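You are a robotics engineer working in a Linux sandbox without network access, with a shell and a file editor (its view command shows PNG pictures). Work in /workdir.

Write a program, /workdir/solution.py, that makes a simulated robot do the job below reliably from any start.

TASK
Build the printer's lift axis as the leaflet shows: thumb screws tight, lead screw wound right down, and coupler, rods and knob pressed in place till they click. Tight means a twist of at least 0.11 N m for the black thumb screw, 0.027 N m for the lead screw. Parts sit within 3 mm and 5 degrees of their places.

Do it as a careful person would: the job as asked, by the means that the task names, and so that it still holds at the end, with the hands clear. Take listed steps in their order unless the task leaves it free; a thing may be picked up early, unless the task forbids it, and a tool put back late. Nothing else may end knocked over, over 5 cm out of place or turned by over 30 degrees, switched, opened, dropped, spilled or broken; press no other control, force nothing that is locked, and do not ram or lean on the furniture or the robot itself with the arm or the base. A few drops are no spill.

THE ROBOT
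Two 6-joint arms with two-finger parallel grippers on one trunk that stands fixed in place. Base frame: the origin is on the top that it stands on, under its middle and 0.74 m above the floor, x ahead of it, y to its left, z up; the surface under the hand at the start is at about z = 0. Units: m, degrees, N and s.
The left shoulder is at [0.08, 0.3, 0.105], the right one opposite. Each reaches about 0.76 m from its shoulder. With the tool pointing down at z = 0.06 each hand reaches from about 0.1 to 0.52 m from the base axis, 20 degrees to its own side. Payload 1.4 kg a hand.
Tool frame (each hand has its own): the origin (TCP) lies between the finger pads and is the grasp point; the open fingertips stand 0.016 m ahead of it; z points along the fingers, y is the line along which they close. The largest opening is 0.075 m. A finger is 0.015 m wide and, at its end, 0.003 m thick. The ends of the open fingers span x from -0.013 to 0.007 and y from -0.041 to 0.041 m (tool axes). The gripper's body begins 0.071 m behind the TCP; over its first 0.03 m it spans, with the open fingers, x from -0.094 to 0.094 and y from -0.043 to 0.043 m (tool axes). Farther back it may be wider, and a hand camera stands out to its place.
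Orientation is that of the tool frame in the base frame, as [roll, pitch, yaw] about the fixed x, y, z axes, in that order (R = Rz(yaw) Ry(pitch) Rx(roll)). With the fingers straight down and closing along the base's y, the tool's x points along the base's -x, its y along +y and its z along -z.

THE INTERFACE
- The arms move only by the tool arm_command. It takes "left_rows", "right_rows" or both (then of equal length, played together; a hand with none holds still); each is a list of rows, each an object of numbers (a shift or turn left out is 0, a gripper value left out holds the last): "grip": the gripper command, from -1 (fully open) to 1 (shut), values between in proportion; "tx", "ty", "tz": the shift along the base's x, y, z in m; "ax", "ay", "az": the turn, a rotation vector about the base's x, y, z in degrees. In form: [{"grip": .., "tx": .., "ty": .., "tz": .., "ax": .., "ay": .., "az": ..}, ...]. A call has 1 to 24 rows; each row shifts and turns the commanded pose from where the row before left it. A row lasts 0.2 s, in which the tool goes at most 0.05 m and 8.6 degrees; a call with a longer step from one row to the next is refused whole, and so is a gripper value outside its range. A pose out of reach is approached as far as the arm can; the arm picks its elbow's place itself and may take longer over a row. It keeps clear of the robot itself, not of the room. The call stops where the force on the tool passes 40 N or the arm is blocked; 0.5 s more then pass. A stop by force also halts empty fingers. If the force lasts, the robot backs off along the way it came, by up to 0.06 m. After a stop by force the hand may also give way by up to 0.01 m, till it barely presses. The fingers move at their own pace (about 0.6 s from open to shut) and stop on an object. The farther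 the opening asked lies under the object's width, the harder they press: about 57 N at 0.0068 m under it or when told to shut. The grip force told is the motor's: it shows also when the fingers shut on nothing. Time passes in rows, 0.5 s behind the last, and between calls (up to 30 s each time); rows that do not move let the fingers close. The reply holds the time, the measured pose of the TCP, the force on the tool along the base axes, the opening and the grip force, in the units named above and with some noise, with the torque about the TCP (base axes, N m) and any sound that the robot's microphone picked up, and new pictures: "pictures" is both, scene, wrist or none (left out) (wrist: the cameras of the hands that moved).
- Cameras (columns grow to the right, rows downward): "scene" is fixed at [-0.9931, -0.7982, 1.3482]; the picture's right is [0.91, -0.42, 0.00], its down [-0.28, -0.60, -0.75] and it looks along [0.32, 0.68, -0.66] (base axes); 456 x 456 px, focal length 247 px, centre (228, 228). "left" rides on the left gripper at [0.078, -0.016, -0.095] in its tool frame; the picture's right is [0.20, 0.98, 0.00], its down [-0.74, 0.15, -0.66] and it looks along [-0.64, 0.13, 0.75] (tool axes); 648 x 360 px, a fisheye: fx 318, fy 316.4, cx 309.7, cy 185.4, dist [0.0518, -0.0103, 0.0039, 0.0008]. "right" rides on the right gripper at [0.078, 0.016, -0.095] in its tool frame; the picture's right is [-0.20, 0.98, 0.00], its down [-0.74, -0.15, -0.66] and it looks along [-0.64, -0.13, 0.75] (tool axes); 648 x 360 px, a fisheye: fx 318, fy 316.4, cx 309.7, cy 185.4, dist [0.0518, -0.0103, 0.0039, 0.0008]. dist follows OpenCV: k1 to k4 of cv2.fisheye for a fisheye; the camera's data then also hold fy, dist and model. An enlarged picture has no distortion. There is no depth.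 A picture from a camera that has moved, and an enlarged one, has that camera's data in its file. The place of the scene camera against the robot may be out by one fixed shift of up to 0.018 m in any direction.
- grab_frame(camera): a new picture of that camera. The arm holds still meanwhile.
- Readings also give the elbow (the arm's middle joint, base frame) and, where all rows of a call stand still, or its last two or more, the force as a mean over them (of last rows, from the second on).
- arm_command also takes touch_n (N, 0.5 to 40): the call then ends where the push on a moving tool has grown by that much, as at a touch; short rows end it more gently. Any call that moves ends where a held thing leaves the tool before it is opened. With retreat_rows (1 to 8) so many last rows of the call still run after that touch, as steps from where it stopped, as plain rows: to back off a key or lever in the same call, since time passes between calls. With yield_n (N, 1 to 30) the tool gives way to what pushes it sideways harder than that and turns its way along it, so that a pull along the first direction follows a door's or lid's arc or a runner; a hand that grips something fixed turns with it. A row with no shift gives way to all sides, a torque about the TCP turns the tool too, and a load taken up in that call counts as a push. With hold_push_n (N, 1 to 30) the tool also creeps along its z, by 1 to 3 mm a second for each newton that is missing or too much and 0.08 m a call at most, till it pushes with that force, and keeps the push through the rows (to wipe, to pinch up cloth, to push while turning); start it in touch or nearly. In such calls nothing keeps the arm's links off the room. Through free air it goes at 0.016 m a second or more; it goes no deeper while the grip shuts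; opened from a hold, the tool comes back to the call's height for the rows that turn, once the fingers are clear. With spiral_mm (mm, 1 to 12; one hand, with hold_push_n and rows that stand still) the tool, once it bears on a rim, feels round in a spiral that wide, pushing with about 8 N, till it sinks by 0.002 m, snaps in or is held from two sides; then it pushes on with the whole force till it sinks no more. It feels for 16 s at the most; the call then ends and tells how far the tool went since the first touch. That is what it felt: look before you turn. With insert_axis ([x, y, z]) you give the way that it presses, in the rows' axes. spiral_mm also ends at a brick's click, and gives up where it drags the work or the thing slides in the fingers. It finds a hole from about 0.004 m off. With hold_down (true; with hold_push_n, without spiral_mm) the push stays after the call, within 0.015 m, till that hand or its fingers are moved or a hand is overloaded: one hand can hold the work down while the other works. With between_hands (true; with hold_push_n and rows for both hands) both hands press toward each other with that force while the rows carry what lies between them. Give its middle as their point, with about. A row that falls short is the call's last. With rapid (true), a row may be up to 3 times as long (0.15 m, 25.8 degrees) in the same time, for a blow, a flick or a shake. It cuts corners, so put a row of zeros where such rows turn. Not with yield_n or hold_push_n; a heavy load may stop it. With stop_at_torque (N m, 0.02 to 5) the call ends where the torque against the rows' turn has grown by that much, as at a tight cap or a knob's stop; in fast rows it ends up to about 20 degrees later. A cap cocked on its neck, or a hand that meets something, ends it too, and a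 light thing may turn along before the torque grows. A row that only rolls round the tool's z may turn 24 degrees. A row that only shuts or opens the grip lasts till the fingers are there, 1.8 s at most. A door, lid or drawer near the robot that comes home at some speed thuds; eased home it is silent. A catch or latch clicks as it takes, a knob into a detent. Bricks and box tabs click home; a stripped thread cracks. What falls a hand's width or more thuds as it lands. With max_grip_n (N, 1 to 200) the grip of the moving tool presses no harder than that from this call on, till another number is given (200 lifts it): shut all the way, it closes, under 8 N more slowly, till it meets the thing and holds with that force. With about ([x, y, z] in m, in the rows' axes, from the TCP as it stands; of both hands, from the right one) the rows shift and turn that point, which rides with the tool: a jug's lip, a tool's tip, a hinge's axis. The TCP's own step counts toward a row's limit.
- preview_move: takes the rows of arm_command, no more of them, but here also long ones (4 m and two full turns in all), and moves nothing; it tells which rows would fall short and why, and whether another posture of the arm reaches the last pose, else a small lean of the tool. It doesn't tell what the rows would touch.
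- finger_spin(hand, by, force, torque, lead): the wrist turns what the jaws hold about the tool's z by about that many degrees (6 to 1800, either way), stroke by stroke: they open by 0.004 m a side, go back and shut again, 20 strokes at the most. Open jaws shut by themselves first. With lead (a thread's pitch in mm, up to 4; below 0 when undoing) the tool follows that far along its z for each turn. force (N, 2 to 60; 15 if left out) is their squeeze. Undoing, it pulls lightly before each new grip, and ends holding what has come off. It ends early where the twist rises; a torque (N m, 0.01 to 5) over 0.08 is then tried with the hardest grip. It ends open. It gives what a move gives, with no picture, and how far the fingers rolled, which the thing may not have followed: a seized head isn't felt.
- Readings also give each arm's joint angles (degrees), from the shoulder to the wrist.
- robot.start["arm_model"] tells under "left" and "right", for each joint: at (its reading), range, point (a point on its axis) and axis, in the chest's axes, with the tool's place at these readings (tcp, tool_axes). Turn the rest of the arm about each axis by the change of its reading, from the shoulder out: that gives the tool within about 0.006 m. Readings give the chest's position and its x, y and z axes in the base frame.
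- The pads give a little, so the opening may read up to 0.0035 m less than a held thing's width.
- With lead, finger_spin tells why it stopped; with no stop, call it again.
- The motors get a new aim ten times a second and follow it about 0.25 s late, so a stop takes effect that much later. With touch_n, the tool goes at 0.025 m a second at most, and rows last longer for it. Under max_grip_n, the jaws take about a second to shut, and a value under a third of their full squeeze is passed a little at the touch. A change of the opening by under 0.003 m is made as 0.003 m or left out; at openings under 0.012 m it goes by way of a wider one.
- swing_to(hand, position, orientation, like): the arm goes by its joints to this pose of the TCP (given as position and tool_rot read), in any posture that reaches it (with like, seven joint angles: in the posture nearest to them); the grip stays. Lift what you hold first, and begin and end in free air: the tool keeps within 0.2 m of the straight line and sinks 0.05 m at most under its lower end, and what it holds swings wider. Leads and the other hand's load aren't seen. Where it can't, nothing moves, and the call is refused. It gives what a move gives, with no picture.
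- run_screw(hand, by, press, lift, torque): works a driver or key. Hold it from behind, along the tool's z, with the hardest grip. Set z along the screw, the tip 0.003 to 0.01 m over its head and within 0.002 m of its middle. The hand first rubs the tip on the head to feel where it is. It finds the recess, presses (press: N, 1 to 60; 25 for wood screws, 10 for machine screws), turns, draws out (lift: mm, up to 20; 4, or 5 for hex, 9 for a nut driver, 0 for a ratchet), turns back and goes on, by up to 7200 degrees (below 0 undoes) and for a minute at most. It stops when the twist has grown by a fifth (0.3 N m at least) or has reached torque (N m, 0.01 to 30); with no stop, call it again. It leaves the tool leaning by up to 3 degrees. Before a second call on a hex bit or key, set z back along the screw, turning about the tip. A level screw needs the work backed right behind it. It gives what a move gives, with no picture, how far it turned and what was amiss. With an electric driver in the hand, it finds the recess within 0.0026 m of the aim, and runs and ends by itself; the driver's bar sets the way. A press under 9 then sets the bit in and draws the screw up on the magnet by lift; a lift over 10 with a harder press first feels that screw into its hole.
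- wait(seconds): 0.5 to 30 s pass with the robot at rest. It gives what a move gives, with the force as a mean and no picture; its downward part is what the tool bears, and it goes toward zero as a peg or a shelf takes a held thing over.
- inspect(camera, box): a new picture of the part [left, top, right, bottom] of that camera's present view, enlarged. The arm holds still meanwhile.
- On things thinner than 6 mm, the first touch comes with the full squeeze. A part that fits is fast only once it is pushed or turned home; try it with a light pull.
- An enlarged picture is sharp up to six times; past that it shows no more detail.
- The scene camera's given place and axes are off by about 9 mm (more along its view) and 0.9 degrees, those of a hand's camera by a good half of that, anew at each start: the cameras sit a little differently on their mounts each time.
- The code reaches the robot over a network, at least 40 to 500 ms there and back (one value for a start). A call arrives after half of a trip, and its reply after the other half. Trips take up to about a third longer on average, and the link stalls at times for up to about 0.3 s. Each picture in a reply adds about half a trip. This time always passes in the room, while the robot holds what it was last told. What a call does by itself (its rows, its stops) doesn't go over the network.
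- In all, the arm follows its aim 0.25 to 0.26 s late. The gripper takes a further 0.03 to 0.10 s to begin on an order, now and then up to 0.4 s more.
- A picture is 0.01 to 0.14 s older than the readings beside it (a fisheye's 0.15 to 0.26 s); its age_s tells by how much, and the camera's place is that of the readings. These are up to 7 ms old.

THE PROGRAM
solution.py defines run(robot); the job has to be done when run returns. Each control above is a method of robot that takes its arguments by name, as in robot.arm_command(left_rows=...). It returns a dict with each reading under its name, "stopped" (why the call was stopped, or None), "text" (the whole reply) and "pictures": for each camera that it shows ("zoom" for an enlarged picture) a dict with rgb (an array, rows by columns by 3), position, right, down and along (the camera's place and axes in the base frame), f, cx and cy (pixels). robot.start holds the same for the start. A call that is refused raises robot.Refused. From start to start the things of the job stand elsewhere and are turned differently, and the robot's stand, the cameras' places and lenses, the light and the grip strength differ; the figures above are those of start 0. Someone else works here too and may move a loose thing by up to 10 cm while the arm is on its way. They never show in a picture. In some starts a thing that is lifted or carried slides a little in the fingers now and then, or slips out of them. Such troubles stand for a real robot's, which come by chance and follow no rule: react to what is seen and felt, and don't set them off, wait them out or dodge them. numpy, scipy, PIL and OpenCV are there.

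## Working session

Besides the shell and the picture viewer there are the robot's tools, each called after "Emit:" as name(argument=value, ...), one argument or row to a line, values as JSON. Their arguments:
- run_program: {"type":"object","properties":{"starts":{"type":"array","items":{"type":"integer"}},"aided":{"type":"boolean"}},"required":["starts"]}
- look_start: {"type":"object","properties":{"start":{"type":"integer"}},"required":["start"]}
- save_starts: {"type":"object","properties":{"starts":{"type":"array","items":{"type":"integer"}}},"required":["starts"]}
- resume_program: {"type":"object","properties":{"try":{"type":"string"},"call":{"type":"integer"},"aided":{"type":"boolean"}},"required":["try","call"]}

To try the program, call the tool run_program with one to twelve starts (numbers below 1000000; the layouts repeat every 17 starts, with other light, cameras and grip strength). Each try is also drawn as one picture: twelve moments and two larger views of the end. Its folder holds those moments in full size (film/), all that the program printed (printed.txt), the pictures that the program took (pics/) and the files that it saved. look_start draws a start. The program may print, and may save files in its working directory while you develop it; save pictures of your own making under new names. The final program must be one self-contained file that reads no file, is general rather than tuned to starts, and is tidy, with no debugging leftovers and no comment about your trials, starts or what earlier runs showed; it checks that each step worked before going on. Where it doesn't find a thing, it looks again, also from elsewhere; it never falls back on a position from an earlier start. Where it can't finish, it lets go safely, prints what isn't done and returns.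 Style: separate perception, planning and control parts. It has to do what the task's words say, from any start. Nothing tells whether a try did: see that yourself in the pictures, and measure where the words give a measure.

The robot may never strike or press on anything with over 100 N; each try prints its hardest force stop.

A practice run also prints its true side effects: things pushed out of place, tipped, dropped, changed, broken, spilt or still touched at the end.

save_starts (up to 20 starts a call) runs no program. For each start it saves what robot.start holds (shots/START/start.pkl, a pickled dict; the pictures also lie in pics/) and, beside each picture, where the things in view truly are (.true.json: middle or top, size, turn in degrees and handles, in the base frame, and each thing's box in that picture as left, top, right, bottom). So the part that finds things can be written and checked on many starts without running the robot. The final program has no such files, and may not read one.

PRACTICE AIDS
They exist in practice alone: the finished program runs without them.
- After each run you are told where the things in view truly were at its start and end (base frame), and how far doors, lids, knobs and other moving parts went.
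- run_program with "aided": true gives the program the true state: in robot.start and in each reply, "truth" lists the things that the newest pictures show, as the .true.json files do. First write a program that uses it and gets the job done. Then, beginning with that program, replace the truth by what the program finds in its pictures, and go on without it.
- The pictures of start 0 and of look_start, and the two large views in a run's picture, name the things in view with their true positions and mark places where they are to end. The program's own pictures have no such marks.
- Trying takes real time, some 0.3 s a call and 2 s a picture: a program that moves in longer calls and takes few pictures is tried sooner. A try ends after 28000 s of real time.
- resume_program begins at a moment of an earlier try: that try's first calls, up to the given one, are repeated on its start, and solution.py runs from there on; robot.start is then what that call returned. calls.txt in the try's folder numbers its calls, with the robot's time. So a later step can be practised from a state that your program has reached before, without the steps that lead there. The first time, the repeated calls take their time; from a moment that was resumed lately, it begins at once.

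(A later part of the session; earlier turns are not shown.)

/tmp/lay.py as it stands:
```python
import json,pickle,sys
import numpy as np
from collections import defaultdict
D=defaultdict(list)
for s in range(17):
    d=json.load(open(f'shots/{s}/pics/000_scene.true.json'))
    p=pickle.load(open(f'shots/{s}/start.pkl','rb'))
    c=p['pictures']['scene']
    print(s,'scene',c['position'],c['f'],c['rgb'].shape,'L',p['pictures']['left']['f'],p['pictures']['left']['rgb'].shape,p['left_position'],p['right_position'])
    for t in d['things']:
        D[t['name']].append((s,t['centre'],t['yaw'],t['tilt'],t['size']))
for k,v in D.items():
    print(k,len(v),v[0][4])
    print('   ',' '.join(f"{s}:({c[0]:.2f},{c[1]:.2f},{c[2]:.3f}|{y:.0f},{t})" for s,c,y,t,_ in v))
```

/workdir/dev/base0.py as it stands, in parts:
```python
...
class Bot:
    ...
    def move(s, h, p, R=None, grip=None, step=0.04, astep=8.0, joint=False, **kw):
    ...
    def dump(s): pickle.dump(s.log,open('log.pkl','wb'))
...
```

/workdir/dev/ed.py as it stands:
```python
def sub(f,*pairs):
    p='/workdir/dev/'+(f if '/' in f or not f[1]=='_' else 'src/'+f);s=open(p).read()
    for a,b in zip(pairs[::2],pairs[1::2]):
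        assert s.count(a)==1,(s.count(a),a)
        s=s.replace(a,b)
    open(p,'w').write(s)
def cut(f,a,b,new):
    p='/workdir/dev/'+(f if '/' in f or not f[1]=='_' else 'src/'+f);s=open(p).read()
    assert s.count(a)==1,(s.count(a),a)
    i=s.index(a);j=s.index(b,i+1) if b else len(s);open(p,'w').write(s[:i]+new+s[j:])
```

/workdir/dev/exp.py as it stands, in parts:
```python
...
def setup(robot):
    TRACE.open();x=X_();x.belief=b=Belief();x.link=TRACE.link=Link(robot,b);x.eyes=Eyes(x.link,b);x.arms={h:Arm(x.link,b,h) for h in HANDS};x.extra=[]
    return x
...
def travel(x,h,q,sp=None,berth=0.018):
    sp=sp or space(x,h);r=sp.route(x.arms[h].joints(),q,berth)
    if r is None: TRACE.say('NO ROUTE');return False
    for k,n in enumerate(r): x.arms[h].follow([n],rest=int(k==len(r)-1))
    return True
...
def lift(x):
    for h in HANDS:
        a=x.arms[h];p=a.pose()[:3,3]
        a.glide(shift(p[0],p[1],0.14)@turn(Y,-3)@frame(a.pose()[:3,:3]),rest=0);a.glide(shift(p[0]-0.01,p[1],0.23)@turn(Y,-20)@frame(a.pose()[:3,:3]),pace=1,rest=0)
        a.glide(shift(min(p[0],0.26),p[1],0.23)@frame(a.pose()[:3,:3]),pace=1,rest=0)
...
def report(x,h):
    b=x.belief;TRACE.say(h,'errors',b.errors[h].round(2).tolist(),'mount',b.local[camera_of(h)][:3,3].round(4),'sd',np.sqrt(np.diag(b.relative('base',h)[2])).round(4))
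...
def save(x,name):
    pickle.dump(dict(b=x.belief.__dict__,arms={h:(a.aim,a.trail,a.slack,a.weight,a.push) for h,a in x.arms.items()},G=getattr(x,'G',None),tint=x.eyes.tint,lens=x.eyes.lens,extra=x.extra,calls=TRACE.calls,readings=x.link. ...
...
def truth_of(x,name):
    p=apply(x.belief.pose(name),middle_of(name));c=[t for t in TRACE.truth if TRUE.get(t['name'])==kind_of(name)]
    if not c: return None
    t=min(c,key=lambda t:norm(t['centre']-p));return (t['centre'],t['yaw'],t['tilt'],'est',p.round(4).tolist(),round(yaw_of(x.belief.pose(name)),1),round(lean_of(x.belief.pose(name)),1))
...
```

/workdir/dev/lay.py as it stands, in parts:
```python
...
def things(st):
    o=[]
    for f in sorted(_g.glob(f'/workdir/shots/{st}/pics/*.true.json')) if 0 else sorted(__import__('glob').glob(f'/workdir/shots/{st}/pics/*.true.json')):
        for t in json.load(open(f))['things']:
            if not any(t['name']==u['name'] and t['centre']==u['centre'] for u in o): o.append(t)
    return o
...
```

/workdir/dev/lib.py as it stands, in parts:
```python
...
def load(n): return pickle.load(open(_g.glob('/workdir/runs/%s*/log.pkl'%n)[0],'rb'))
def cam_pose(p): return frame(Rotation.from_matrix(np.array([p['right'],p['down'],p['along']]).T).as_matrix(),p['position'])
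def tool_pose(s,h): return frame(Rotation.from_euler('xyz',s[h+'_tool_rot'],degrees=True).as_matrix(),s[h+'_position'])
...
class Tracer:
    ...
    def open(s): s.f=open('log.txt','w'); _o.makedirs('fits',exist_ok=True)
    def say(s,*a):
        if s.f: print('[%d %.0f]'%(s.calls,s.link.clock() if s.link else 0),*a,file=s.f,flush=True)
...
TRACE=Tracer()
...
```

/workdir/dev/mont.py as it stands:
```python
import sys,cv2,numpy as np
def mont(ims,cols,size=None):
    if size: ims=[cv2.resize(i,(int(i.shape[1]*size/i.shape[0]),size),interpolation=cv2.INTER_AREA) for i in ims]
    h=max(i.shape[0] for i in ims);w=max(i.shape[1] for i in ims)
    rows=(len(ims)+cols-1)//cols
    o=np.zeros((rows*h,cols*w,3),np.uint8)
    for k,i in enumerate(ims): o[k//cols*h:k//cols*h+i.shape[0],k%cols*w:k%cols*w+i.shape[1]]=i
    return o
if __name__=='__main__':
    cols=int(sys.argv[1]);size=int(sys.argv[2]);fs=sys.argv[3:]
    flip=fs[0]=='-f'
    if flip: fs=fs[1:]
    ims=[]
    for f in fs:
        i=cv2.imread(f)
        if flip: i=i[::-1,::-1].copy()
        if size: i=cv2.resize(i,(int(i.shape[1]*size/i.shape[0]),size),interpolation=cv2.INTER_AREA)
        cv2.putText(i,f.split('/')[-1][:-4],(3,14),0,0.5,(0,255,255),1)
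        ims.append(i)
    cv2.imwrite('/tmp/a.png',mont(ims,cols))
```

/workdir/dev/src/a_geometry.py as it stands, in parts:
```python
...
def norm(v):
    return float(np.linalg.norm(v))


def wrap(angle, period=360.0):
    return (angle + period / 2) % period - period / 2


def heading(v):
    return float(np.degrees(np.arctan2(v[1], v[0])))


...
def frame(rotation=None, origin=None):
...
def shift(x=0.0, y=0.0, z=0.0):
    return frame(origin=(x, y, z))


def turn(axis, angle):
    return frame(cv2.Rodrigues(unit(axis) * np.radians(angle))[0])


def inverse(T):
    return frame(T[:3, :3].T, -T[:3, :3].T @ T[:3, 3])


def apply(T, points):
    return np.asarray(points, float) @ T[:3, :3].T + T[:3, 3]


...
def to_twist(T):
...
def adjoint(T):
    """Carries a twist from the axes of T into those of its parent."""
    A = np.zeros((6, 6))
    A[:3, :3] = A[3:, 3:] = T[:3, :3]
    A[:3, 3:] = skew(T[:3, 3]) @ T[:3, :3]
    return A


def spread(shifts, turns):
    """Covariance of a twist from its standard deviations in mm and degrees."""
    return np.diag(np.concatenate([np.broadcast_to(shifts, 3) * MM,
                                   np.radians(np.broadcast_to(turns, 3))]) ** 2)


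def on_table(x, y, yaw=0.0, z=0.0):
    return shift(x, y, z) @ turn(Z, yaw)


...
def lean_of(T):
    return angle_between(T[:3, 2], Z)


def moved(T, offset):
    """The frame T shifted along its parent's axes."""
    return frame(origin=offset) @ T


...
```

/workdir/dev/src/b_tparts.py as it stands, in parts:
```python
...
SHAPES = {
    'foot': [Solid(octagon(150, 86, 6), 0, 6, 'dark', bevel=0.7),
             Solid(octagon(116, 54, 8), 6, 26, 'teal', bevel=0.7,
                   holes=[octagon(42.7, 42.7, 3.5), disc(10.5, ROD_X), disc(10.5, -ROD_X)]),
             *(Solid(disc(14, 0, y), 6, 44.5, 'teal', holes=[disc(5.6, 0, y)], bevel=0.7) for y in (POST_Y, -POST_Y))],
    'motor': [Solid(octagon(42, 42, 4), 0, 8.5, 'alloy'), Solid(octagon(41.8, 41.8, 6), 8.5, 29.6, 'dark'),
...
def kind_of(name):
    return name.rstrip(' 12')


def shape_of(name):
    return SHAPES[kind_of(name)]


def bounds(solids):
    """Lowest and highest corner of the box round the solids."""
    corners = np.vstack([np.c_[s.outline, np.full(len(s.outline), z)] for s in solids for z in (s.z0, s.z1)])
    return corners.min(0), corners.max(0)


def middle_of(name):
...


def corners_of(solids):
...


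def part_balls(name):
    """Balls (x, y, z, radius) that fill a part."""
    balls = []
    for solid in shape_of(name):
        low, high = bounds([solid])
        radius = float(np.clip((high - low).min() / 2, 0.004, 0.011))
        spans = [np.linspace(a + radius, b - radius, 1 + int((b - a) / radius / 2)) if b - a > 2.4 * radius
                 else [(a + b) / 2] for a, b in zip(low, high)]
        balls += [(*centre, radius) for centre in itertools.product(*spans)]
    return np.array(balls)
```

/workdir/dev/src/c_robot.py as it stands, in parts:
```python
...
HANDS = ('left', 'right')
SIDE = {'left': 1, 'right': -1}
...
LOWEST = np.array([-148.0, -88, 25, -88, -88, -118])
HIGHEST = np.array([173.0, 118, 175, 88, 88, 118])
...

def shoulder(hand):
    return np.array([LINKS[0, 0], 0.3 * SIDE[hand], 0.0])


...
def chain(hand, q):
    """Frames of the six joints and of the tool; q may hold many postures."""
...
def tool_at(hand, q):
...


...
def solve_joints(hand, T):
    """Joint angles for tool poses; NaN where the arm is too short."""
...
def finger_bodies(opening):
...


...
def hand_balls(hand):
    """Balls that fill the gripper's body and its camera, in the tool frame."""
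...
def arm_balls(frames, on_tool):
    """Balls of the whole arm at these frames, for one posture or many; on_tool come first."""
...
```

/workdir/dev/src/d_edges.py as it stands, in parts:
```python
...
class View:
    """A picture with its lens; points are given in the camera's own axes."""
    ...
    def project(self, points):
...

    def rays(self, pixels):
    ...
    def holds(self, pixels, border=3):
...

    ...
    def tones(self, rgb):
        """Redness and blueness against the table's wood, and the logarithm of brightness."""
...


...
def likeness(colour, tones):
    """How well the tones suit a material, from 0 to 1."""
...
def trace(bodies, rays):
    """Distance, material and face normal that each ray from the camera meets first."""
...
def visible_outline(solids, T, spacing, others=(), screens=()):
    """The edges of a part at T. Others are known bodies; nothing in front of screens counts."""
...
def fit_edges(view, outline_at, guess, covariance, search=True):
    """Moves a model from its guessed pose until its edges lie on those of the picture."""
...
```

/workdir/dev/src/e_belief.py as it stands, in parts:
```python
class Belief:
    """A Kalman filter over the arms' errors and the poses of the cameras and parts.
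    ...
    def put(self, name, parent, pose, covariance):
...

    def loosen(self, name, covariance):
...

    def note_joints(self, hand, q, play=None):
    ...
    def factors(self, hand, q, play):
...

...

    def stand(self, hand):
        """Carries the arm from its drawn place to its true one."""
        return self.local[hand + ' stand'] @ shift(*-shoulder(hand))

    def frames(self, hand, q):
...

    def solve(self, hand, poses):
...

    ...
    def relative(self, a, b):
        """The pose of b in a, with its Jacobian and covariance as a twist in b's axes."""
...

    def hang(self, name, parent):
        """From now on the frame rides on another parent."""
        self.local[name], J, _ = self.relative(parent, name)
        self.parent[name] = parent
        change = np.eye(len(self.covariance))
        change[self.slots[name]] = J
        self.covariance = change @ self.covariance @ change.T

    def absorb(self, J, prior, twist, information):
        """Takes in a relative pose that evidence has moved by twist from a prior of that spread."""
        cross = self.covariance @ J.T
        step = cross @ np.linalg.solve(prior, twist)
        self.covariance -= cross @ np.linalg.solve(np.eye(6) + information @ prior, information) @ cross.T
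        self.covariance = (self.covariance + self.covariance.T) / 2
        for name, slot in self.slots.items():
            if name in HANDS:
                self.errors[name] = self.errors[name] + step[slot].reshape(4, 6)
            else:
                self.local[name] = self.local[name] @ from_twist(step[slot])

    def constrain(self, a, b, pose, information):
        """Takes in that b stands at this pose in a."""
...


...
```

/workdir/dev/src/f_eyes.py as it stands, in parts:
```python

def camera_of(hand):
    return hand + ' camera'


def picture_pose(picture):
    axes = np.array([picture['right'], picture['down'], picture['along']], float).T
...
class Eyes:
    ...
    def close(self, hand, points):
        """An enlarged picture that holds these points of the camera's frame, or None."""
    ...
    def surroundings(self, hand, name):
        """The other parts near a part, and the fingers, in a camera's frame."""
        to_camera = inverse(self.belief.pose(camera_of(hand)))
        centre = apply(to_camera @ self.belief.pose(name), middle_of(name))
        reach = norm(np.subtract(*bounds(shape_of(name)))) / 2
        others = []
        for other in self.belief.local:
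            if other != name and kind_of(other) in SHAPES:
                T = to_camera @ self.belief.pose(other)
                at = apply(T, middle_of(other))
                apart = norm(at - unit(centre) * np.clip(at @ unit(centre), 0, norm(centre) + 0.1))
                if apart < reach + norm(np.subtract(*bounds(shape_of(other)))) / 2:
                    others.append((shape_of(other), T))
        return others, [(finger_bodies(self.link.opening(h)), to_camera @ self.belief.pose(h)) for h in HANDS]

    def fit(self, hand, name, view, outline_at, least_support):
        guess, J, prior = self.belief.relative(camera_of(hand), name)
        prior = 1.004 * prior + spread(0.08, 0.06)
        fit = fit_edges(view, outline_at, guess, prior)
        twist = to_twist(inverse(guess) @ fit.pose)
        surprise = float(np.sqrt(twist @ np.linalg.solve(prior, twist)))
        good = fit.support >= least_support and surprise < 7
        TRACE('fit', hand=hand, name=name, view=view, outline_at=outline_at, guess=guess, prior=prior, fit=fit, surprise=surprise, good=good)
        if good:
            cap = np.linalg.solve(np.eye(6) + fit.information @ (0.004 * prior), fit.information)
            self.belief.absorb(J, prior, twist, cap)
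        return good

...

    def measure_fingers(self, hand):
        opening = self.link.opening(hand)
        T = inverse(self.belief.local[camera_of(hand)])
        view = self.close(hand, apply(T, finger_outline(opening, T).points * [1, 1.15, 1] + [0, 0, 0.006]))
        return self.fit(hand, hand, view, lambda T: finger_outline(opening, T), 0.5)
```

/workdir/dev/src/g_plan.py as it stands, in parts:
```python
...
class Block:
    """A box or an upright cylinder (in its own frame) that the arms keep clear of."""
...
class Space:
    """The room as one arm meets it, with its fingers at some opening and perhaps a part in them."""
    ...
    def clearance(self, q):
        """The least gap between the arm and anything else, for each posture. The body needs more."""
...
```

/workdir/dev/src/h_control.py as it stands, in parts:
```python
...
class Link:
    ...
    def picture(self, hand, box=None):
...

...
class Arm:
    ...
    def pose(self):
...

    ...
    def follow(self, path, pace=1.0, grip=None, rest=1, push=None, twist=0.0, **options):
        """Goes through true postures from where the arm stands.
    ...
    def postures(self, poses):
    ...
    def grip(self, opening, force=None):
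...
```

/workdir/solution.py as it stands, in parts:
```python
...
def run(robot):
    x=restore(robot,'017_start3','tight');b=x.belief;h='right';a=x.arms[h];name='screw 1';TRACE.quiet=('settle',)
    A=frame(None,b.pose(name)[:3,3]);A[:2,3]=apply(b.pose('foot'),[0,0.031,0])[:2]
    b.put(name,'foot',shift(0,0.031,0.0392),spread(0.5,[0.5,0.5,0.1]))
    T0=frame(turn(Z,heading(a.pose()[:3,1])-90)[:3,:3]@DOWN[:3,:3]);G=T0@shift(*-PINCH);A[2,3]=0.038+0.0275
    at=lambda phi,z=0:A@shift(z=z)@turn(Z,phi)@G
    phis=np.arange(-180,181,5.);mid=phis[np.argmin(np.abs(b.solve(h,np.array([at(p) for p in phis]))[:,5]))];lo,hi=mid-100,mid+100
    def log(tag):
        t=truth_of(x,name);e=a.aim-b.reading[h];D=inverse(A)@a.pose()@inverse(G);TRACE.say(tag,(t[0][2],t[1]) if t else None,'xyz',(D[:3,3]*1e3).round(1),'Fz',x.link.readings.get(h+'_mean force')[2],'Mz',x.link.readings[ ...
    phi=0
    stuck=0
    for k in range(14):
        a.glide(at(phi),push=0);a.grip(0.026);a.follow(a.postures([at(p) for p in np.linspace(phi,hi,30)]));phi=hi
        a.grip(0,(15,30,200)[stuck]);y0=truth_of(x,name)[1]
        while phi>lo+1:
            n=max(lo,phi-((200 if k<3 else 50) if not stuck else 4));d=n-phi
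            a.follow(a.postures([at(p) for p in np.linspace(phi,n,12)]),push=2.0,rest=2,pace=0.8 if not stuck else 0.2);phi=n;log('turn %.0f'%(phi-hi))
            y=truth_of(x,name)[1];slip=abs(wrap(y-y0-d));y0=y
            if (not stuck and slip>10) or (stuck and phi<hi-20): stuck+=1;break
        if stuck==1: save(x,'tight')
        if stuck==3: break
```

Emit:
resume_program(
  try="017_start3",
  call=212,
  aided=true,
)

```text
start 3: the program ran to its end; ended at 504 s after 75 calls; force stops 0; side effects: la screw0 is still touched; picture: runs/019_start3/film.png
truly, at the start (base frame, m): axis foot middle [0.283, -0.061, 0.023], turned -80.0 degrees; lift motor middle [0.391, 0.055, 0.03], turned -92.0 degrees; motor strap middle [0.255, 0.181, 0.004], turned -116.0 degrees; stop sleeve middle [0.231, -0.181, 0.03], turned -173.0 degrees; stop sleeve middle [0.191, 0.071, 0.03], turned -48.0 degrees; brass bushing middle [0.386, -0.072, 0.012], turned 156.0 degrees; lift carriage middle [0.284, -0.264, 0.01], turned -143.0 degrees; top block middle [0.067, -0.129, 0.009], turned -137.0 degrees; black thumb screw middle [0.412, -0.262, 0.026], turned 90.0 degrees; guide rod middle [0.412, -0.136, 0.09], turned 90.0 degrees; black thumb screw middle [0.406, -0.354, 0.009], turned -76.0 degrees; guide rod middle [0.412, -0.178, 0.09], turned 90.0 degrees; shaft coupler middle [0.268, 0.073, 0.01], turned 39.0 degrees; lead screw middle [0.412, -0.22, 0.073], turned 90.0 degrees; jog knob middle [0.318, 0.083, 0.009], turned 126.0 degrees; filament drive wheel middle [0.38, 0.372, 0.009], turned 90.0 degrees
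truly, at the end (base frame, m): axis foot middle [0.284, -0.061, 0.023], turned -80.0 degrees; lift motor middle [0.283, -0.06, 0.038], turned -170.0 degrees; motor strap middle [0.284, -0.06, 0.051], turned 100.0 degrees; stop sleeve middle [0.231, -0.181, 0.03], turned -173.0 degrees; brass bushing middle [0.17, -0.144, 0.012], turned 88.0 degrees; stop sleeve middle [0.191, 0.071, 0.03], turned -48.0 degrees; brass bushing middle [0.386, -0.072, 0.012], turned 156.0 degrees; lift carriage middle [0.284, -0.264, 0.01], turned -143.0 degrees; top block middle [0.067, -0.129, 0.009], turned -137.0 degrees; black thumb screw middle [0.314, -0.055, 0.052], turned 69.0 degrees; guide rod middle [0.412, -0.136, 0.09], turned 90.0 degrees; shaft coupler middle [0.268, 0.073, 0.01], turned 39.0 degrees; jog knob middle [0.318, 0.083, 0.009], turned 126.0 degrees; output carrier middle [0.247, 0.385, 0.018], turned -105.0 degrees; ring gear middle [0.264, 0.476, 0.015], turned -82.0 degrees; output bearing middle [0.317, 0.372, 0.004], turned 90.0 degrees
```

```bash
cd /workdir/dev; cat ../runs/019*/log.txt | cut -c1-200 | head -60
```

```text
[219 341] turn -200 (0.055, 82.0) xyz [-0.2  0.4 -0.5] Fz 2.26 Mz 0.07 e6 0.05 w 0.0162 foot -80.0
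[226 360] turn -200 (0.054, -115.0) xyz [ 0.2  0.4 -0.8] Fz 1.69 Mz -0.02 e6 0.60 w 0.0159 foot -80.0
[233 380] turn -200 (0.054, 46.0) xyz [ 0.1 -0.1 -0.4] Fz 2.24 Mz 0.04 e6 -0.07 w 0.0159 foot -80.0
[239 394] turn -50 (0.054, -3.0) xyz [-0.8  0.9 -0.7] Fz 0.11 Mz 0.05 e6 0.34 w 0.0159 foot -80.0
[240 397] turn -100 (0.054, -53.0) xyz [-0.3  1.1 -0.6] Fz 0.04 Mz 0.05 e6 0.27 w 0.0159 foot -80.0
[241 400] turn -150 (0.054, -103.0) xyz [ 0.7  1.  -0.6] Fz 2.82 Mz 0.03 e6 0.03 w 0.0159 foot -80.0
[242 403] turn -200 (0.053, -153.0) xyz [ 0.1 -0.  -0.6] Fz 2.13 Mz 0.06 e6 0.03 w 0.0159 foot -80.0
[248 417] turn -50 (0.053, 158.0) xyz [-1.1  0.5 -0.7] Fz 0.14 Mz 0.05 e6 0.40 w 0.0159 foot -80.0
[249 420] turn -100 (0.053, 107.0) xyz [-0.3  0.7 -0.6] Fz 0.38 Mz 0.01 e6 0.30 w 0.0159 foot -80.0
[250 423] turn -150 (0.053, 57.0) xyz [ 0.5  0.7 -0.6] Fz 1.7 Mz 0.01 e6 0.31 w 0.0159 foot -80.0
[251 426] turn -200 (0.053, 7.0) xyz [ 0.  -0.1 -0.9] Fz 2.42 Mz 0.02 e6 0.19 w 0.0159 foot -80.0
[257 440] turn -50 (0.053, -43.0) xyz [-1.   0.4 -1.1] Fz -0.06 Mz 0.04 e6 0.19 w 0.0159 foot -80.0
[258 443] turn -100 (0.053, -93.0) xyz [-0.7  0.6 -1.1] Fz 0.04 Mz 0.04 e6 0.18 w 0.0159 foot -80.0
[259 446] turn -150 (0.053, -143.0) xyz [ 0.2  0.5 -1.1] Fz 0.82 Mz 0.07 e6 0.28 w 0.0159 foot -80.0
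[260 449] turn -200 (0.053, 167.0) xyz [ 0.1  0.2 -1.2] Fz 1.22 Mz 0.06 e6 0.22 w 0.0159 foot -80.0
[266 463] turn -50 (0.052, 125.0) xyz [-1.   0.9 -0.9] Fz -0.09 Mz 0.01 e6 0.48 w 0.0159 foot -80.0
[267 466] turn -100 (0.052, 110.0) xyz [ 0.2  1.1 -0.8] Fz -0.03 Mz 0.09 e6 0.63 w 0.0159 foot -80.0
[267 466] CHECKPOINT tight 267
[272 475] turn -4 (0.052, 107.0) xyz [ 0.6 -0.9 -0.4] Fz -0.15 Mz 0.09 e6 1.05 w 0.0159 foot -80.0
[273 477] turn -8 (0.052, 104.0) xyz [ 0.4 -0.9 -0.4] Fz -0.09 Mz 0.06 e6 0.91 w 0.0159 foot -80.0
[274 479] turn -12 (0.052, 101.0) xyz [ 0.2 -0.8 -0.4] Fz 0.01 Mz 0.12 e6 1.11 w 0.0159 foot -80.0
[275 482] turn -16 (0.052, 97.0) xyz [ 0.1 -0.8 -0.4] Fz 0.03 Mz 0.13 e6 0.57 w 0.0159 foot -80.0
[276 484] turn -20 (0.052, 94.0) xyz [-0.5 -0.5 -0.6] Fz -0.14 Mz 0.12 e6 0.79 w 0.0159 foot -80.0
[277 486] turn -24 (0.052, 91.0) xyz [-0.3 -0.4 -0.6] Fz -0.26 Mz 0.09 e6 0.77 w 0.0159 foot -80.0
[282 493] turn -4 (0.052, 88.0) xyz [ 0.2 -0.9 -0.9] Fz -0.22 Mz 0.13 e6 1.15 w 0.0157 foot -80.0
[283 495] turn -8 (0.052, 84.0) xyz [ 0.2 -0.6 -0.8] Fz 0.06 Mz 0.11 e6 0.65 w 0.0157 foot -80.0
[284 497] turn -12 (0.052, 80.0) xyz [ 0.1 -0.9 -0.9] Fz -0.2 Mz 0.14 e6 1.16 w 0.0157 foot -80.0
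[285 500] turn -16 (0.052, 76.0) xyz [-0.1 -0.9 -0.8] Fz -0.14 Mz 0.12 e6 0.96 w 0.0157 foot -80.0
[286 502] turn -20 (0.052, 73.0) xyz [-0.3 -0.7 -0.9] Fz -0.2 Mz 0.19 e6 1.18 w 0.0157 foot -80.0
[287 504] turn -24 (0.052, 69.0) xyz [-0.6 -0.6 -0.8] Fz 0.11 Mz 0.22 e6 1.06 w 0.0157 foot -80.0
```

```bash
cd /workdir; python3 - <<'E'
s=open('/workdir/solution.py').read()
i=s.index("    stuck=0")
s=s[:i].replace("'017_start3'","'019_start3'")+'''    for k in range(2):
        a.grip(0.026);phi=heading(a.pose()[:3,1])-heading(G[:3,1]);phi=mid+wrap(phi-mid);a.follow(a.postures([at(p) for p in np.linspace(phi,hi,30)]));phi=hi
        a.grip(0,200);TRACE.say(x.link.readings[h+'_gripper_force'])
        while phi>lo+1:
            n=max(lo,phi-10)
            a.follow(a.postures([at(p) for p in np.linspace(phi,n,3)]),push=2.0,rest=3,pace=0.4);phi=n;log('turn %.0f'%(phi-hi))
'''
s=s.replace("    b.put(name,'foot',shift(0,0.031,0.0392),spread(0.5,[0.5,0.5,0.1]))\n","").replace("0.038+0.0275","0.036+0.0275")
open('/workdir/solution.py','w').write(s)
E
```

```text
(no output)
```

Emit:
resume_program(
  try="019_start3",
  call=267,
  aided=true,
)

```text
start 3: the program ran to its end; ended at 580 s after 47 calls; force stops 0; side effects: la screw0 is still touched; picture: runs/020_start3/film.png
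truly, at the start (base frame, m): axis foot middle [0.283, -0.061, 0.023], turned -80.0 degrees; lift motor middle [0.391, 0.055, 0.03], turned -92.0 degrees; motor strap middle [0.255, 0.181, 0.004], turned -116.0 degrees; stop sleeve middle [0.231, -0.181, 0.03], turned -173.0 degrees; stop sleeve middle [0.191, 0.071, 0.03], turned -48.0 degrees; brass bushing middle [0.386, -0.072, 0.012], turned 156.0 degrees; lift carriage middle [0.284, -0.264, 0.01], turned -143.0 degrees; top block middle [0.067, -0.129, 0.009], turned -137.0 degrees; black thumb screw middle [0.412, -0.262, 0.026], turned 90.0 degrees; guide rod middle [0.412, -0.136, 0.09], turned 90.0 degrees; black thumb screw middle [0.406, -0.354, 0.009], turned -76.0 degrees; guide rod middle [0.412, -0.178, 0.09], turned 90.0 degrees; shaft coupler middle [0.268, 0.073, 0.01], turned 39.0 degrees; lead screw middle [0.412, -0.22, 0.073], turned 90.0 degrees; jog knob middle [0.318, 0.083, 0.009], turned 126.0 degrees; filament drive wheel middle [0.38, 0.372, 0.009], turned 90.0 degrees
truly, at the end (base frame, m): axis foot middle [0.283, -0.06, 0.023], turned -82.0 degrees; lift motor middle [0.283, -0.06, 0.038], turned -172.0 degrees; motor strap middle [0.283, -0.059, 0.05], turned 97.0 degrees; stop sleeve middle [0.231, -0.181, 0.03], turned -173.0 degrees; brass bushing middle [0.17, -0.144, 0.012], turned 88.0 degrees; stop sleeve middle [0.191, 0.071, 0.03], turned -48.0 degrees; brass bushing middle [0.386, -0.072, 0.012], turned 156.0 degrees; lift carriage middle [0.284, -0.264, 0.01], turned -143.0 degrees; top block middle [0.067, -0.129, 0.009], turned -137.0 degrees; black thumb screw middle [0.314, -0.056, 0.052], turned 7.0 degrees; guide rod middle [0.412, -0.178, 0.09], turned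 90.0 degrees; shaft coupler middle [0.268, 0.073, 0.01], turned 39.0 degrees; lead screw middle [0.412, -0.22, 0.073], turned 90.0 degrees; jog knob middle [0.318, 0.083, 0.009], turned 126.0 degrees; output carrier middle [0.247, 0.385, 0.018], turned -105.0 degrees; ring gear middle [0.264, 0.476, 0.015], turned -82.0 degrees
```

```bash
cd /workdir/dev; cat ../runs/020*/log.txt | cut -c1-200 | awk '{print $4,$5,$6,$(NF-10),$(NF-9),$(NF-8),$(NF-7),$(NF-6),$(NF-5),$(NF-4),$NF}'; grep reply ../runs/020*/log.txt
```

```text
awk: cmd. line:1: (FILENAME=- FNR=1) fatal: attempt to access field -7
```

```bash
cd /workdir/dev; grep turn ../runs/020*/log.txt | awk '{print $4,$6,$(NF-8),$(NF-6),$(NF-4),$NF}' | paste - - - ; grep -v turn ../runs/020*/log.txt
```

```text
-10 101.0) 0.1 0.08 0.84 -80.0	-20 91.0) -0.1 0.12 0.97 -80.0	-30 82.0) -0.22 0.14 0.90 -80.0
-40 74.0) 0.05 0.14 1.28 -80.0	-50 67.0) -0.19 0.19 1.67 -80.0	-60 58.0) 0.22 0.26 1.54 -80.0
-70 52.0) -0.34 0.25 1.80 -80.0	-80 49.0) 0.28 0.19 1.44 -80.0	-90 47.0) 0.61 0.22 1.54 -80.0
-100 44.0) -0.08 0.27 1.98 -80.0	-110 43.0) 1.83 0.19 1.49 -80.0	-120 41.0) 2.17 0.23 1.75 -80.0
-130 39.0) 0.0 0.26 1.94 -80.0	-140 39.0) 0.49 0.11 1.25 -80.0	-150 37.0) 0.48 0.27 1.78 -80.0
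-160 35.0) 1.2 0.23 1.62 -80.0	-170 34.0) 1.46 0.21 1.37 -80.0	-180 32.0) 2.07 0.27 1.68 -80.0
-190 31.0) 2.36 0.14 0.77 -80.0	-200 30.0) 1.46 0.21 1.41 -80.0	-10 29.0) 0.08 0.21 1.15 -80.0
-20 28.0) 0.0 0.24 1.39 -80.0	-30 26.0) 0.45 0.29 1.68 -80.0	-40 26.0) 0.45 0.18 1.47 -80.0
-50 24.0) 0.17 0.23 1.71 -80.0	-60 23.0) 0.71 0.26 1.79 -80.0	-70 23.0) 0.09 0.22 1.45 -80.0
-80 21.0) 0.16 0.35 1.89 -80.0	-90 20.0) 0.1 0.15 1.06 -80.0	-100 19.0) 0.04 0.23 1.74 -80.0
-110 15.0) 1.14 0.27 1.68 -82.0	-120 15.0) 0.29 0.2 1.13 -82.0	-130 13.0) 1.81 0.36 2.01 -82.0
-140 12.0) 2.0 0.21 1.72 -82.0	-150 12.0) 2.1 0.27 1.60 -82.0	-160 10.0) 1.33 0.25 1.81 -82.0
-170 10.0) 1.94 0.22 1.27 -82.0	-180 9.0) 1.38 0.28 2.01 -82.0	-190 8.0) 2.23 0.13 1.27 -82.0
-200 7.0) 2.4 0.27 1.43 -82.0		
[270 471] 53.1
[294 530] 52.5
```

```bash
cd /workdir
cd dev; cat > reach.py <<'E'
from lib import *
import lay
b=Belief()
for h in HANDS: b.note_joints(h,np.zeros(6))
def slack(h,T):
    q=solve_joints(h,T);return np.nan_to_num(np.minimum(q-LOWEST,HIGHEST-q).min(-1),nan=-90)
for st in range(17):
    f=[t for t in lay.things(st) if t['name']=='axis foot']
    if not f: print(st,'no foot');continue
    F=on_table(*f[0]['centre'][:2],f[0]['yaw']);out='%2d (%.2f %.2f %4.0f) '%(st,*f[0]['centre'][:2],f[0]['yaw'])
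    for name,z in(('carr',0.193),('top',0.22)):
        out+=name+': '
        for h in HANDS:
            best=[]
            for lim in(20,30,38,45):
                P=np.array([F@shift(z=z)@turn(Z,s)@turn(Y,-t)@DOWN@shift(*-PINCH) for s in(0,180) for t in range(-lim,lim+1,2)]);best.append(slack(h,P).max())
            out+=h[0]+str(np.round(best).astype(int)).ljust(18)
    print(out)
E
python3 reach.py
```

```text
 0 (0.16 0.02 -165) carr: l[-5 -5 -5 -5]     r[ 6 11 15 18]     top: l[-12 -12 -12 -12] r[ 0  5  9 12]     
 1 (0.18 0.10  -87) carr: l[10 18 23 28]     r[ 6 23 36 46]     top: l[ 4 12 18 23]     r[-5 16 29 40]     
 2 (0.23 -0.16 -140) carr: l[-90 -90 -13  -5] r[12 20 27 33]     top: l[-90 -90 -90 -90] r[ 6 15 22 29]     
 3 (0.28 -0.06  -80) carr: l[ 4 22 35 45]     r[ 7 12 17 21]     top: l[-10  14  28  39] r[ 2  8 13 15]     
 4 (0.26 0.02   -4) carr: l[ 5 12 18 23]     r[ 3  8 12 15]     top: l[ 3  7 12 17]     r[-4  2  6  9]     
 5 (0.30 -0.15  -96) carr: l[-22 -22   8  30] r[ 6 11 14 17]     top: l[-90 -22 -22  17] r[ 0  5  8 11]     
 6 (0.18 -0.09  -54) carr: l[ 7 24 36 47]     r[0 1 1 1]         top: l[-2 17 30 40]     r[-6 -5 -5 -5]     
 7 (0.17 -0.09  -66) carr: l[ 9 26 38 49]     r[ 5  8 11 12]     top: l[ 0 19 32 43]     r[-2  2  5  6]     
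 8 (0.29 -0.01 -166) carr: l[0 4 7 9]         r[ 8 19 28 36]     top: l[-8 -3  0  3]     r[ 0 12 21 30]     
 9 (0.36 -0.24  177) carr: l[-90 -90 -90 -90] r[14 25 34 43]     top: l[-90 -90 -90 -90] r[ 8 19 29 37]     
10 (0.24 -0.09 -101) carr: l[-1 15 27 37]     r[12 21 28 35]     top: l[-17   7  20  30] r[ 5 15 22 29]     
11 (0.26 -0.09   83) carr: l[-5 15 28 38]     r[10 18 25 31]     top: l[-21   6  20  32] r[ 4 12 19 25]     
12 (0.29 -0.06  -71) carr: l[ 4 23 37 48]     r[ 4  8 10 12]     top: l[-45  16  30  42] r[-3  1  4  6]     
13 (0.24 -0.03   42) carr: l[-5 -3 -3 -3]     r[14 26 36 45]     top: l[-13 -11  -9  -9] r[ 7 20 30 39]     
14 (0.31 -0.26   26) carr: l[-90 -90 -90 -90] r[13 22 29 35]     top: l[-90 -90 -90 -90] r[ 6 16 23 30]     
15 (0.19 -0.08 -114) carr: l[ 2 15 24 33]     r[14 23 31 38]     top: l[-8  7 17 26]     r[ 7 18 26 33]     
16 (0.22 0.09 -162) carr: l[-1  0  0  0]     r[-2  8 17 25]     top: l[-7 -6 -6 -6]     r[-2  0 10 18]     
```

```bash
cd /workdir/dev; cat > svposes.py <<'E'
from lib import *
st=pickle.load(open('/workdir/shots/0/start.pkl','rb'));h='left'
lens=View(st['pictures'][h],np.zeros(2));mount=inverse(tool_pose(st,h))@cam_pose(st['pictures'][h])
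b=Belief()
for k in HANDS: b.note_joints(k,np.zeros(6));b.errors[k][:]=0;b.local[k+' stand']=shift(*shoulder(k))
blocks=[Block(shift(0.3,0,0.09),(1,1,0.095)),Block(shift(0.67,0,0.14),(0.3,1,0.14))]
sp=Space(b,h,blocks,0.075,None);rng=np.random.default_rng(0)
q=rng.uniform([-100,-45,50,20,-70,-110],[70,45,130,84,70,110],(150000,6))
T=tool_at(h,q);C=T@mount;ok=(T[:,2,3]>0.2)&(T[:,2,3]<0.38)&(C[:,2,2]<-0.55)&(T[:,1,3]>0.0)&(T[:,0,3]>0.02);q=q[ok];C=C[ok];print(len(q))
q,C=q[:12000],C[:12000];g=np.concatenate([sp.clearance(q[i:i+400]) for i in range(0,len(q),400)]);q,C=q[g>0.0295],C[g>0.0295];print(len(q))
G=np.array([(x,y,0.01) for x in np.arange(0.02,0.59,0.03) for y in np.arange(-0.6,0.61,0.03)])
G=G[(np.hypot(G[:,0]-0.06,np.abs(G[:,1])-0.3)>0.11)&(np.hypot(G[:,0],G[:,1])>0.07)&(np.hypot(G[:,0]-0.06,np.abs(G[:,1])-0.3)<0.58)]
fb=[(finger_bodies(0.075),inverse(mount))];px=np.stack(np.meshgrid(np.arange(648),np.arange(360)),-1).reshape(-1,2)
hid=cv2.dilate(np.isfinite(trace(fb,lens.rays(px))[0]).reshape(360,648).astype(np.uint8),np.ones((15,15)))>0
rail=hand_balls(h)[:19];c=apply(inverse(mount),rail[:,:3]);r=lens.rays(px);t=r@c.T;hid|=(((c**2).sum(1)-t**2<(rail[:,3]+0.002)**2)&(t>0)).any(1).reshape(360,648)
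print('hidden',hid.mean())
def vis(Ci,qi):
    P=apply(inverse(Ci),G);p=lens.project(P);v=lens.holds(p,15);pi=np.clip(p.astype(int),0,[647,359]);v&=~hid[pi[:,1],pi[:,0]]
    d=G-Ci[:3,3];n=np.linalg.norm(d,axis=1);el=np.degrees(np.arcsin(-d[:,2]/n));v&=(el>33)&(n<0.6)
    c,r=arm_balls(chain(h,qi),np.zeros((0,4)));c=c[:6]-Ci[:3,3];t=(d/n[:,None])@c.T;v&=~(((c**2).sum(1)-t**2<r[:6]**2)&(t>0)).any(1)
    return v,d/n[:,None]
V=[vis(Ci,qi) for Ci,qi in zip(C,q)];Vv=np.array([v for v,_ in V]);Vd=np.array([d for _,d in V])
mir=cdist(G*[1,-1,1],G).argmin(1)
def gain(ch):
    vs=np.r_[Vv[ch],Vv[ch][:,mir]];ds=np.r_[Vd[ch],Vd[ch][:,mir]*[1,-1,1]];cnt=vs.sum(0)
    nov=np.ones(Vv.shape)
    for v,d in zip(vs,ds): nov=np.minimum(nov,np.where(v,np.clip(np.linalg.norm(Vd-d,axis=-1)/0.4,0.15,1),1))
    return (Vv*nov*0.5**cnt).sum(1),cnt
N=8;ch=[int(Vv.sum(1).argmax())]
while len(ch)<N: ch.append(int(gain(ch)[0].argmax()))
for it in range(2):
    for k in range(N): ch[k]=int(gain(ch[:k]+ch[k+1:])[0].argmax())
cnt=gain(ch)[1];print(np.bincount(cnt))
for x in sorted(set(G[:,0]))[::-1]: print('%.2f'%x,''.join((str(min(9,cnt[np.argmin(np.hypot(G[:,0]-x,G[:,1]-y))])) if np.hypot(G[:,0]-x,G[:,1]-y).min()<0.01 else ' ') for y in np.arange(0.6,-0.61,-0.03)))
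best=min(itertools.permutations(ch),key=lambda p:np.linalg.norm(np.diff(np.r_[[[0,10,76,80,0,0]],q[list(p)],[[40,-24,100,80,0,0]]],axis=0)*[1,1,1,1,1,1],axis=1).sum())
for i in best: print(q[i].round().astype(int).tolist(),C[i,:3,3].round(2),C[i,:3,2].round(2),tool_at(h,q[i])[:3,3].round(2))
E
time python3 svposes.py
```

```text
7043
1733
hidden 0.19299982853223593
[  0   2  28  80 191 178 154  46  19   4]
0.56  2233332233543444443 3444443453322333322 
0.53 23444444423545545544444554554532444444432
0.50 45444444555656665655655656665655544444454
0.47 45554445555675666766666766657655554445554
0.44 44444455554576657787678775667545555444444
0.41 44444455544555665798889756655544555444444
0.38 45544554444455665686668656655444445544554
0.35 24445545555565656675657665656555554554442
0.32 44454435566566656666666665666566553445444
0.29 44433334555566656676667665666555543333444
0.26 44443444455567656766666765676555444434444
0.23 45556444455568777666666677786555444465554
0.20 44556545556678887766666778887665554565544
0.17 33345554455678976776667767987655445554333
0.14 33444333     876676666676678     33344433
0.11 3444433       6666666666666       3344443
0.08 2333333       6665566655666       3333332
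0.05 2233333       55545   54555       3333322
0.02 2223321       4444     4444       1233222
[-24, -14, 93, 79, 15, -52] [0.17 0.12 0.34] [ 0.71  0.1  -0.7 ] [0.25 0.13 0.25]
[-52, -26, 101, 77, 27, -58] [0.03 0.12 0.36] [ 0.56 -0.38 -0.73] [0.1  0.07 0.27]
[-28, 4, 68, 67, 28, -107] [0.31 0.02 0.47] [ 0.4  -0.03 -0.92] [0.36 0.01 0.36]
[65, -5, 99, 71, 37, -105] [0.31 0.52 0.36] [-0.04 -0.03 -1.  ] [0.31 0.52 0.24]
[45, -35, 113, 75, 43, -101] [0.26 0.31 0.41] [ 0.19  0.09 -0.98] [0.29 0.33 0.29]
[10, -30, 96, 77, 11, -71] [0.22 0.2  0.38] [ 0.49  0.59 -0.65] [0.28 0.27 0.3 ]
[10, -36, 96, 82, -32, 105] [0.14 0.46 0.45] [ 0.59 -0.05 -0.81] [0.21 0.45 0.35]
[52, -1, 77, 83, -11, 103] [0.14 0.61 0.38] [ 0.58 -0.08 -0.81] [0.21 0.61 0.28]
real	0m8.237s
user	0m7.686s
sys	0m1.016s
```

```bash
cd /workdir/dev; python3 - <<'E'
from ed import *
cut('b_tparts.py','def part_balls','def part_balls',"") if 0 else None
open('src/b_tparts.py','a').write('''

SYMMETRY = {'foot': 2, 'motor': 4, 'strap': 2, 'carriage': 2, 'top block': 2, 'stand': 1}


def symmetry_of(name):
    """How many turns about its upright axis leave a part the same; 0 for a round one."""
    return SYMMETRY.get(kind_of(name), 0)


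def main_solid(name):
    return max(shape_of(name), key=lambda solid: np.prod(np.subtract(*bounds([solid])[::-1])))


def heart_of(name):
    return sum(bounds([main_solid(name)])) / 2


def resting_poses(name):
    """The ways a part can rest on the table, as frames from the spot under its heart; upright first."""
    if symmetry_of(name):
        return [np.eye(4)]
    profile = np.array([(side * s.circle[2], z) for s in shape_of(name) for side in (-1, 1) for z in (s.z0, s.z1)])
    hull, poses = ConvexHull(profile), []
    for (out, up, offset), (a, b) in zip(hull.equations, hull.simplices):
        if out > -1e-6 and norm(profile[a] - profile[b]) > max(0.008, 0.3 * -offset, 0.1 * np.ptp(profile[:, 1])):
            T = shift(z=-offset) @ turn(Y, np.degrees(np.arctan2(out, -up)))
            poses.append(moved(T, -apply(T, heart_of(name)) * [1, 1, 0]))
    return sorted(poses, key=lean_of)
''')
sub('e_belief.py','''    def hang(self''','''    def reframe(self, name, change):
        """Moves a frame by a known change in its own axes."""
        self.local[name], slot, carry = self.local[name] @ change, self.slots[name], adjoint(inverse(change))
        self.covariance[slot, :] = carry @ self.covariance[slot, :]
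        self.covariance[:, slot] = self.covariance[:, slot] @ carry.T

    def forget(self, name):
        self.parent.pop(name, None)
        self.local.pop(name, None)

    def parts(self):
        return [name for name in self.local if kind_of(name) in SHAPES]

    def hang(self''',"""            else:
                self.local[name] = self.local[name] @ from_twist""","""            elif name in self.local:
                self.local[name] = self.local[name] @ from_twist""",
'''    def stand(self, hand):''','''    def camera_then(self, hand, q, play):
        """Where a hand's camera stood at earlier readings, by all that is known now."""
        true = q + (self.factors(hand, q, play) * self.errors[hand])[:3].sum(0)
        return self.frames(hand, true)[6] @ self.local[camera_of(hand)], self.frames(hand, true)

    def stand(self, hand):''')
sub('f_eyes.py','''def camera_of(hand):
    return hand + ' camera'


''','',"""        for other in self.belief.local:
            if other != name and kind_of(other) in SHAPES:""","""        for other in self.belief.parts():
            if other != name:""")
sub('c_robot.py',"def shoulder(hand):","def camera_of(hand):\n    return hand + ' camera'\n\n\ndef shoulder(hand):")
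cut('f_eyes.py','    def fit(self','    def measure_fingers','''    def outliner(self, hand, name):
        solids, around = shape_of(name), self.surroundings(hand, name)
        spacing = np.clip(norm(np.subtract(*bounds(solids))) / 45, 0.001, 0.0035)
        return lambda T: visible_outline(solids, T, spacing, *around)

    def fit(self, hand, name, view, outline_at, least_support):
        guess, J, prior = self.belief.relative(camera_of(hand), name)
        prior = 1.004 * prior + spread(0.08, 0.06)
        fit = fit_edges(view, outline_at, guess, prior)
        twist = to_twist(inverse(guess) @ fit.pose)
        surprise = float(np.sqrt(twist @ np.linalg.solve(prior, twist)))
        good = fit.support >= least_support and surprise < 7
        TRACE('fit', hand=hand, name=name, view=view, outline_at=outline_at, guess=guess, prior=prior, fit=fit, surprise=surprise, good=good)
        if good:
            cap = np.linalg.solve(np.eye(6) + fit.information @ (0.004 * prior), fit.information)
            self.belief.absorb(J, prior, twist, cap)
        return good

    def framed(self, hand, names):
        """An enlarged picture of the place where these parts should be."""
        points = []
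        for name in names:
            T, _, covariance = self.belief.relative(camera_of(hand), name)
            margin = min(0.03, 0.003 + 2 * np.sqrt(np.trace(covariance[:3, :3]) / 2))
            corners = corners_of(shape_of(name))
            points.append(apply(T, corners + margin * np.sign(corners - middle_of(name))))
        return self.close(hand, np.vstack(points))

    def measure(self, hand, *names, view=None, least_support=0.45):
        """Looks at parts where they should be; true if all were there."""
        view = view or self.framed(hand, names)
        return view is not None and all([self.fit(hand, name, view, self.outliner(hand, name), least_support)
                                         for name in names])

    def identify(self, hand, name, least_support=0.55):
        """Finds how a part lies on the table, where the belief holds only the spot under its heart."""
        spot, _, covariance = self.belief.relative(camera_of(hand), name)
        reach = np.linalg.norm(corners_of(shape_of(name)) - heart_of(name), axis=1).max()
        box = np.array(list(itertools.product((-1, 1), (-1, 1), (0, 1)))) * [reach + 0.008, reach + 0.008, bounds(shape_of(name))[1][2]]
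        view = self.close(hand, apply(spot, box))
        if view is None:
            return False
        outline_at, trials = self.outliner(hand, name), []
        for rest in resting_poses(name):
            lying = 45 < lean_of(rest) < 135
            count = 12 // (symmetry_of(name) or 1) if lying or symmetry_of(name) else 1
            doubt = spread(0.1, [0.1, 0.1, 13 if count > 1 else 0.1])
            for yaw in 30 * np.arange(count):
                change = turn(Z, yaw) @ rest
                carry = adjoint(inverse(change))
                fit = fit_edges(view, outline_at, spot @ change, carry @ (covariance + doubt) @ carry.T + spread(0.1, [0.1, 2 * lying + 0.1, 0.1]))
                turned = yaw + np.degrees(to_twist(change @ inverse(spot @ change) @ fit.pose @ inverse(change))[5])
                trials.append((fit.support * fit.samples / (fit.samples + 15), turn(Z, turned) @ rest, doubt, lying))
        TRACE('identify', name=name, merits=np.array([t[0] for t in trials]).round(2).tolist())
        _, change, doubt, lying = max(trials, key=lambda trial: trial[0])
        self.belief.loosen(name, doubt / 9)
        self.belief.reframe(name, change)
        self.belief.loosen(name, spread(0.1, [0.1, 2 * lying + 0.1, 0.1]))
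        return self.measure(hand, name, view=view, least_support=least_support)

    def spot_foot(self, hand, view):
        """Finds the foot among the teal patches of a wide picture, before the arm's errors are known."""
        teal = likeness('teal', view.tones(cv2.blur(view.smooth, (3, 3)))) > 0.5
        _, _, stats, centres = cv2.connectedComponentsWithStats(teal.astype(np.uint8))
        camera = self.belief.pose(camera_of(hand))
        rays = view.rays(centres[1:]) @ camera[:3, :3].T
        distances = (camera[2, 3] - 0.02) / np.maximum(-rays[:, 2], 1e-3)
        areas = stats[1:, 4] * (distances / view.focal[0]) ** 2 * (rays[:, 2] < -0.5)
        for i in np.argsort(-areas)[:2]:
            if 0.003 < areas[i] < 0.02:
                place = camera[:3, 3] + distances[i] * rays[i]
                self.belief.put('foot', 'base', shift(*place[:2]), spread([80, 80, 0.1], 0.05))
                across = np.zeros((6, 6))
                across[:3, :3] = (np.eye(3) - np.outer(rays[i], rays[i])) / 0.005 ** 2
                self.belief.constrain(camera_of(hand), 'foot', self.belief.relative(camera_of(hand), 'foot')[0], across)
                if self.identify(hand, 'foot', 0.62):
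                    return True
                self.belief.forget('foot')
        return False

''')
open('src/i_skills.py','w').write('''

# Joint angles of the left arm, high above everything, from which its camera sees its side of the table.
SURVEY_POSTURES = np.array([[-24, -14, 93, 79, 15, -52], [-52, -26, 101, 77, 27, -58], [-28, 4, 68, 67, 28, -107],
                            [10, -30, 96, 77, 11, -71], [45, -35, 113, 75, 43, -101], [65, -5, 99, 71, 37, -105],
                            [52, -1, 77, 83, -11, 103], [10, -36, 96, 82, -32, 105]], float)
PARKED = np.array([42.0, -26, 100, 78, 0, 0])
UNSEEN = [Block(shift(0.3, 0, 0.09), (1, 1, 0.09)), Block(shift(0.68, 0, 0.14), (0.3, 1, 0.135))]


def mirrored(hand, q):
    return q * [SIDE[hand], 1, 1, 1, SIDE[hand], SIDE[hand]]
''')
E
cat > /workdir/solution.py <<'E'
import sys; sys.path.insert(0,'/workdir/dev')
from exp import *
def run(robot):
    x=setup(robot);b=x.belief;x.extra=UNSEEN;shots=[];things=list(robot.start['truth'])
    lift(x)
    go=lambda h,q:travel(x,h,q+(b.errors[h][0]*0),berth=0.025)
    go('left',mirrored('left',PARKED))
    for h in('right','left'):
        known=False
        for k,q in enumerate(SURVEY_POSTURES):
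            q=mirrored(h,q);q=np.clip(q,LOWEST+b.errors[h][0]+3,HIGHEST+b.errors[h][0]-3)
            if not go(h,q): continue
            if k==0: x.eyes.measure_fingers(h)
            pic=x.link.picture(h);v=View(pic,x.eyes.tint[h]);things+=TRACE.truth
            shots.append(dict(hand=h,pic=pic,q={k:b.reading[k].copy() for k in HANDS},play={k:b.play[k].copy() for k in HANDS}))
            if 'foot' not in b.local: known=x.eyes.spot_foot(h,v)
            else:
                T=b.relative(camera_of(h),'foot')[0];c=v.project(apply(T,[0,0,0.02]))
                if v.holds(c,25) and T[2,3]>0.05:
                    if not known:
                        m=(likeness('teal',v.tones(cv2.blur(v.smooth,(3,3))))>0.5).astype(np.uint8);_,lab,stt,cen=cv2.connectedComponentsWithStats(m)
                        j=1+np.argmax(stt[1:,4]/(60+np.linalg.norm(cen[1:]-c,axis=1)))
                        G=frame(Rotation.from_rotvec(np.cross(v.rays(c),v.rays(cen[j]))).as_matrix())@T
                        b.constrain(camera_of(h),'foot',G,np.linalg.inv(spread(8,10)))
                    known=x.eyes.measure(h,'foot') or known
        report(x,h);go(h,mirrored(h,PARKED))
    u={}
    for t in things: u.setdefault((t['name'],)+tuple(np.round(np.array(t['centre'])/0.01).astype(int)),t)
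    TRACE.say(truth_of(x,'foot') if 'foot' in b.local else 'NO FOOT',[t['centre'] for t in u.values() if t['name']=='axis foot'])
    pickle.dump(dict(shots=shots,b=b.__dict__,tint=x.eyes.tint,truth=list(u.values()),last=things),open('log.pkl','wb'));save(x,'survey')
E
python3 -c "
from lib import *
for k in SHAPES: print(k,[(round(lean_of(T)),T[:3,3].round(4).tolist()) for T in resting_poses(k)])"
```

```text
foot [(0, [0.0, 0.0, 0.0])]
motor [(0, [0.0, 0.0, 0.0])]
strap [(0, [0.0, 0.0, 0.0])]
screw [(74, [-0.0255, 0.0, 0.0023]), (90, [-0.0265, 0.0, 0.0084]), (180, [-0.0, 0.0, 0.032])]
coupler [(0, [0.0, 0.0, 0.0]), (90, [-0.0125, 0.0, 0.0095]), (180, [-0.0, 0.0, 0.025])]
rod [(90, [-0.0798, 0.0, 0.005])]
sleeve [(0, [0.0, 0.0, 0.0]), (90, [-0.03, 0.0, 0.01]), (180, [-0.0, 0.0, 0.06])]
carriage [(0, [0.0, 0.0, 0.0])]
bushing [(0, [0.0, 0.0, 0.0]), (78, [-0.0191, 0.0, 0.0072]), (90, [-0.0195, 0.0, 0.0105]), (180, [-0.0, 0.0, 0.024])]
lead screw [(90, [-0.0675, 0.0, 0.004])]
top block [(0, [0.0, 0.0, 0.0])]
knob [(0, [0.0, 0.0, 0.0]), (90, [-0.0085, 0.0, 0.0128]), (180, [-0.0, 0.0, 0.017])]
stand [(0, [0.0, 0.0, 0.0])]
```

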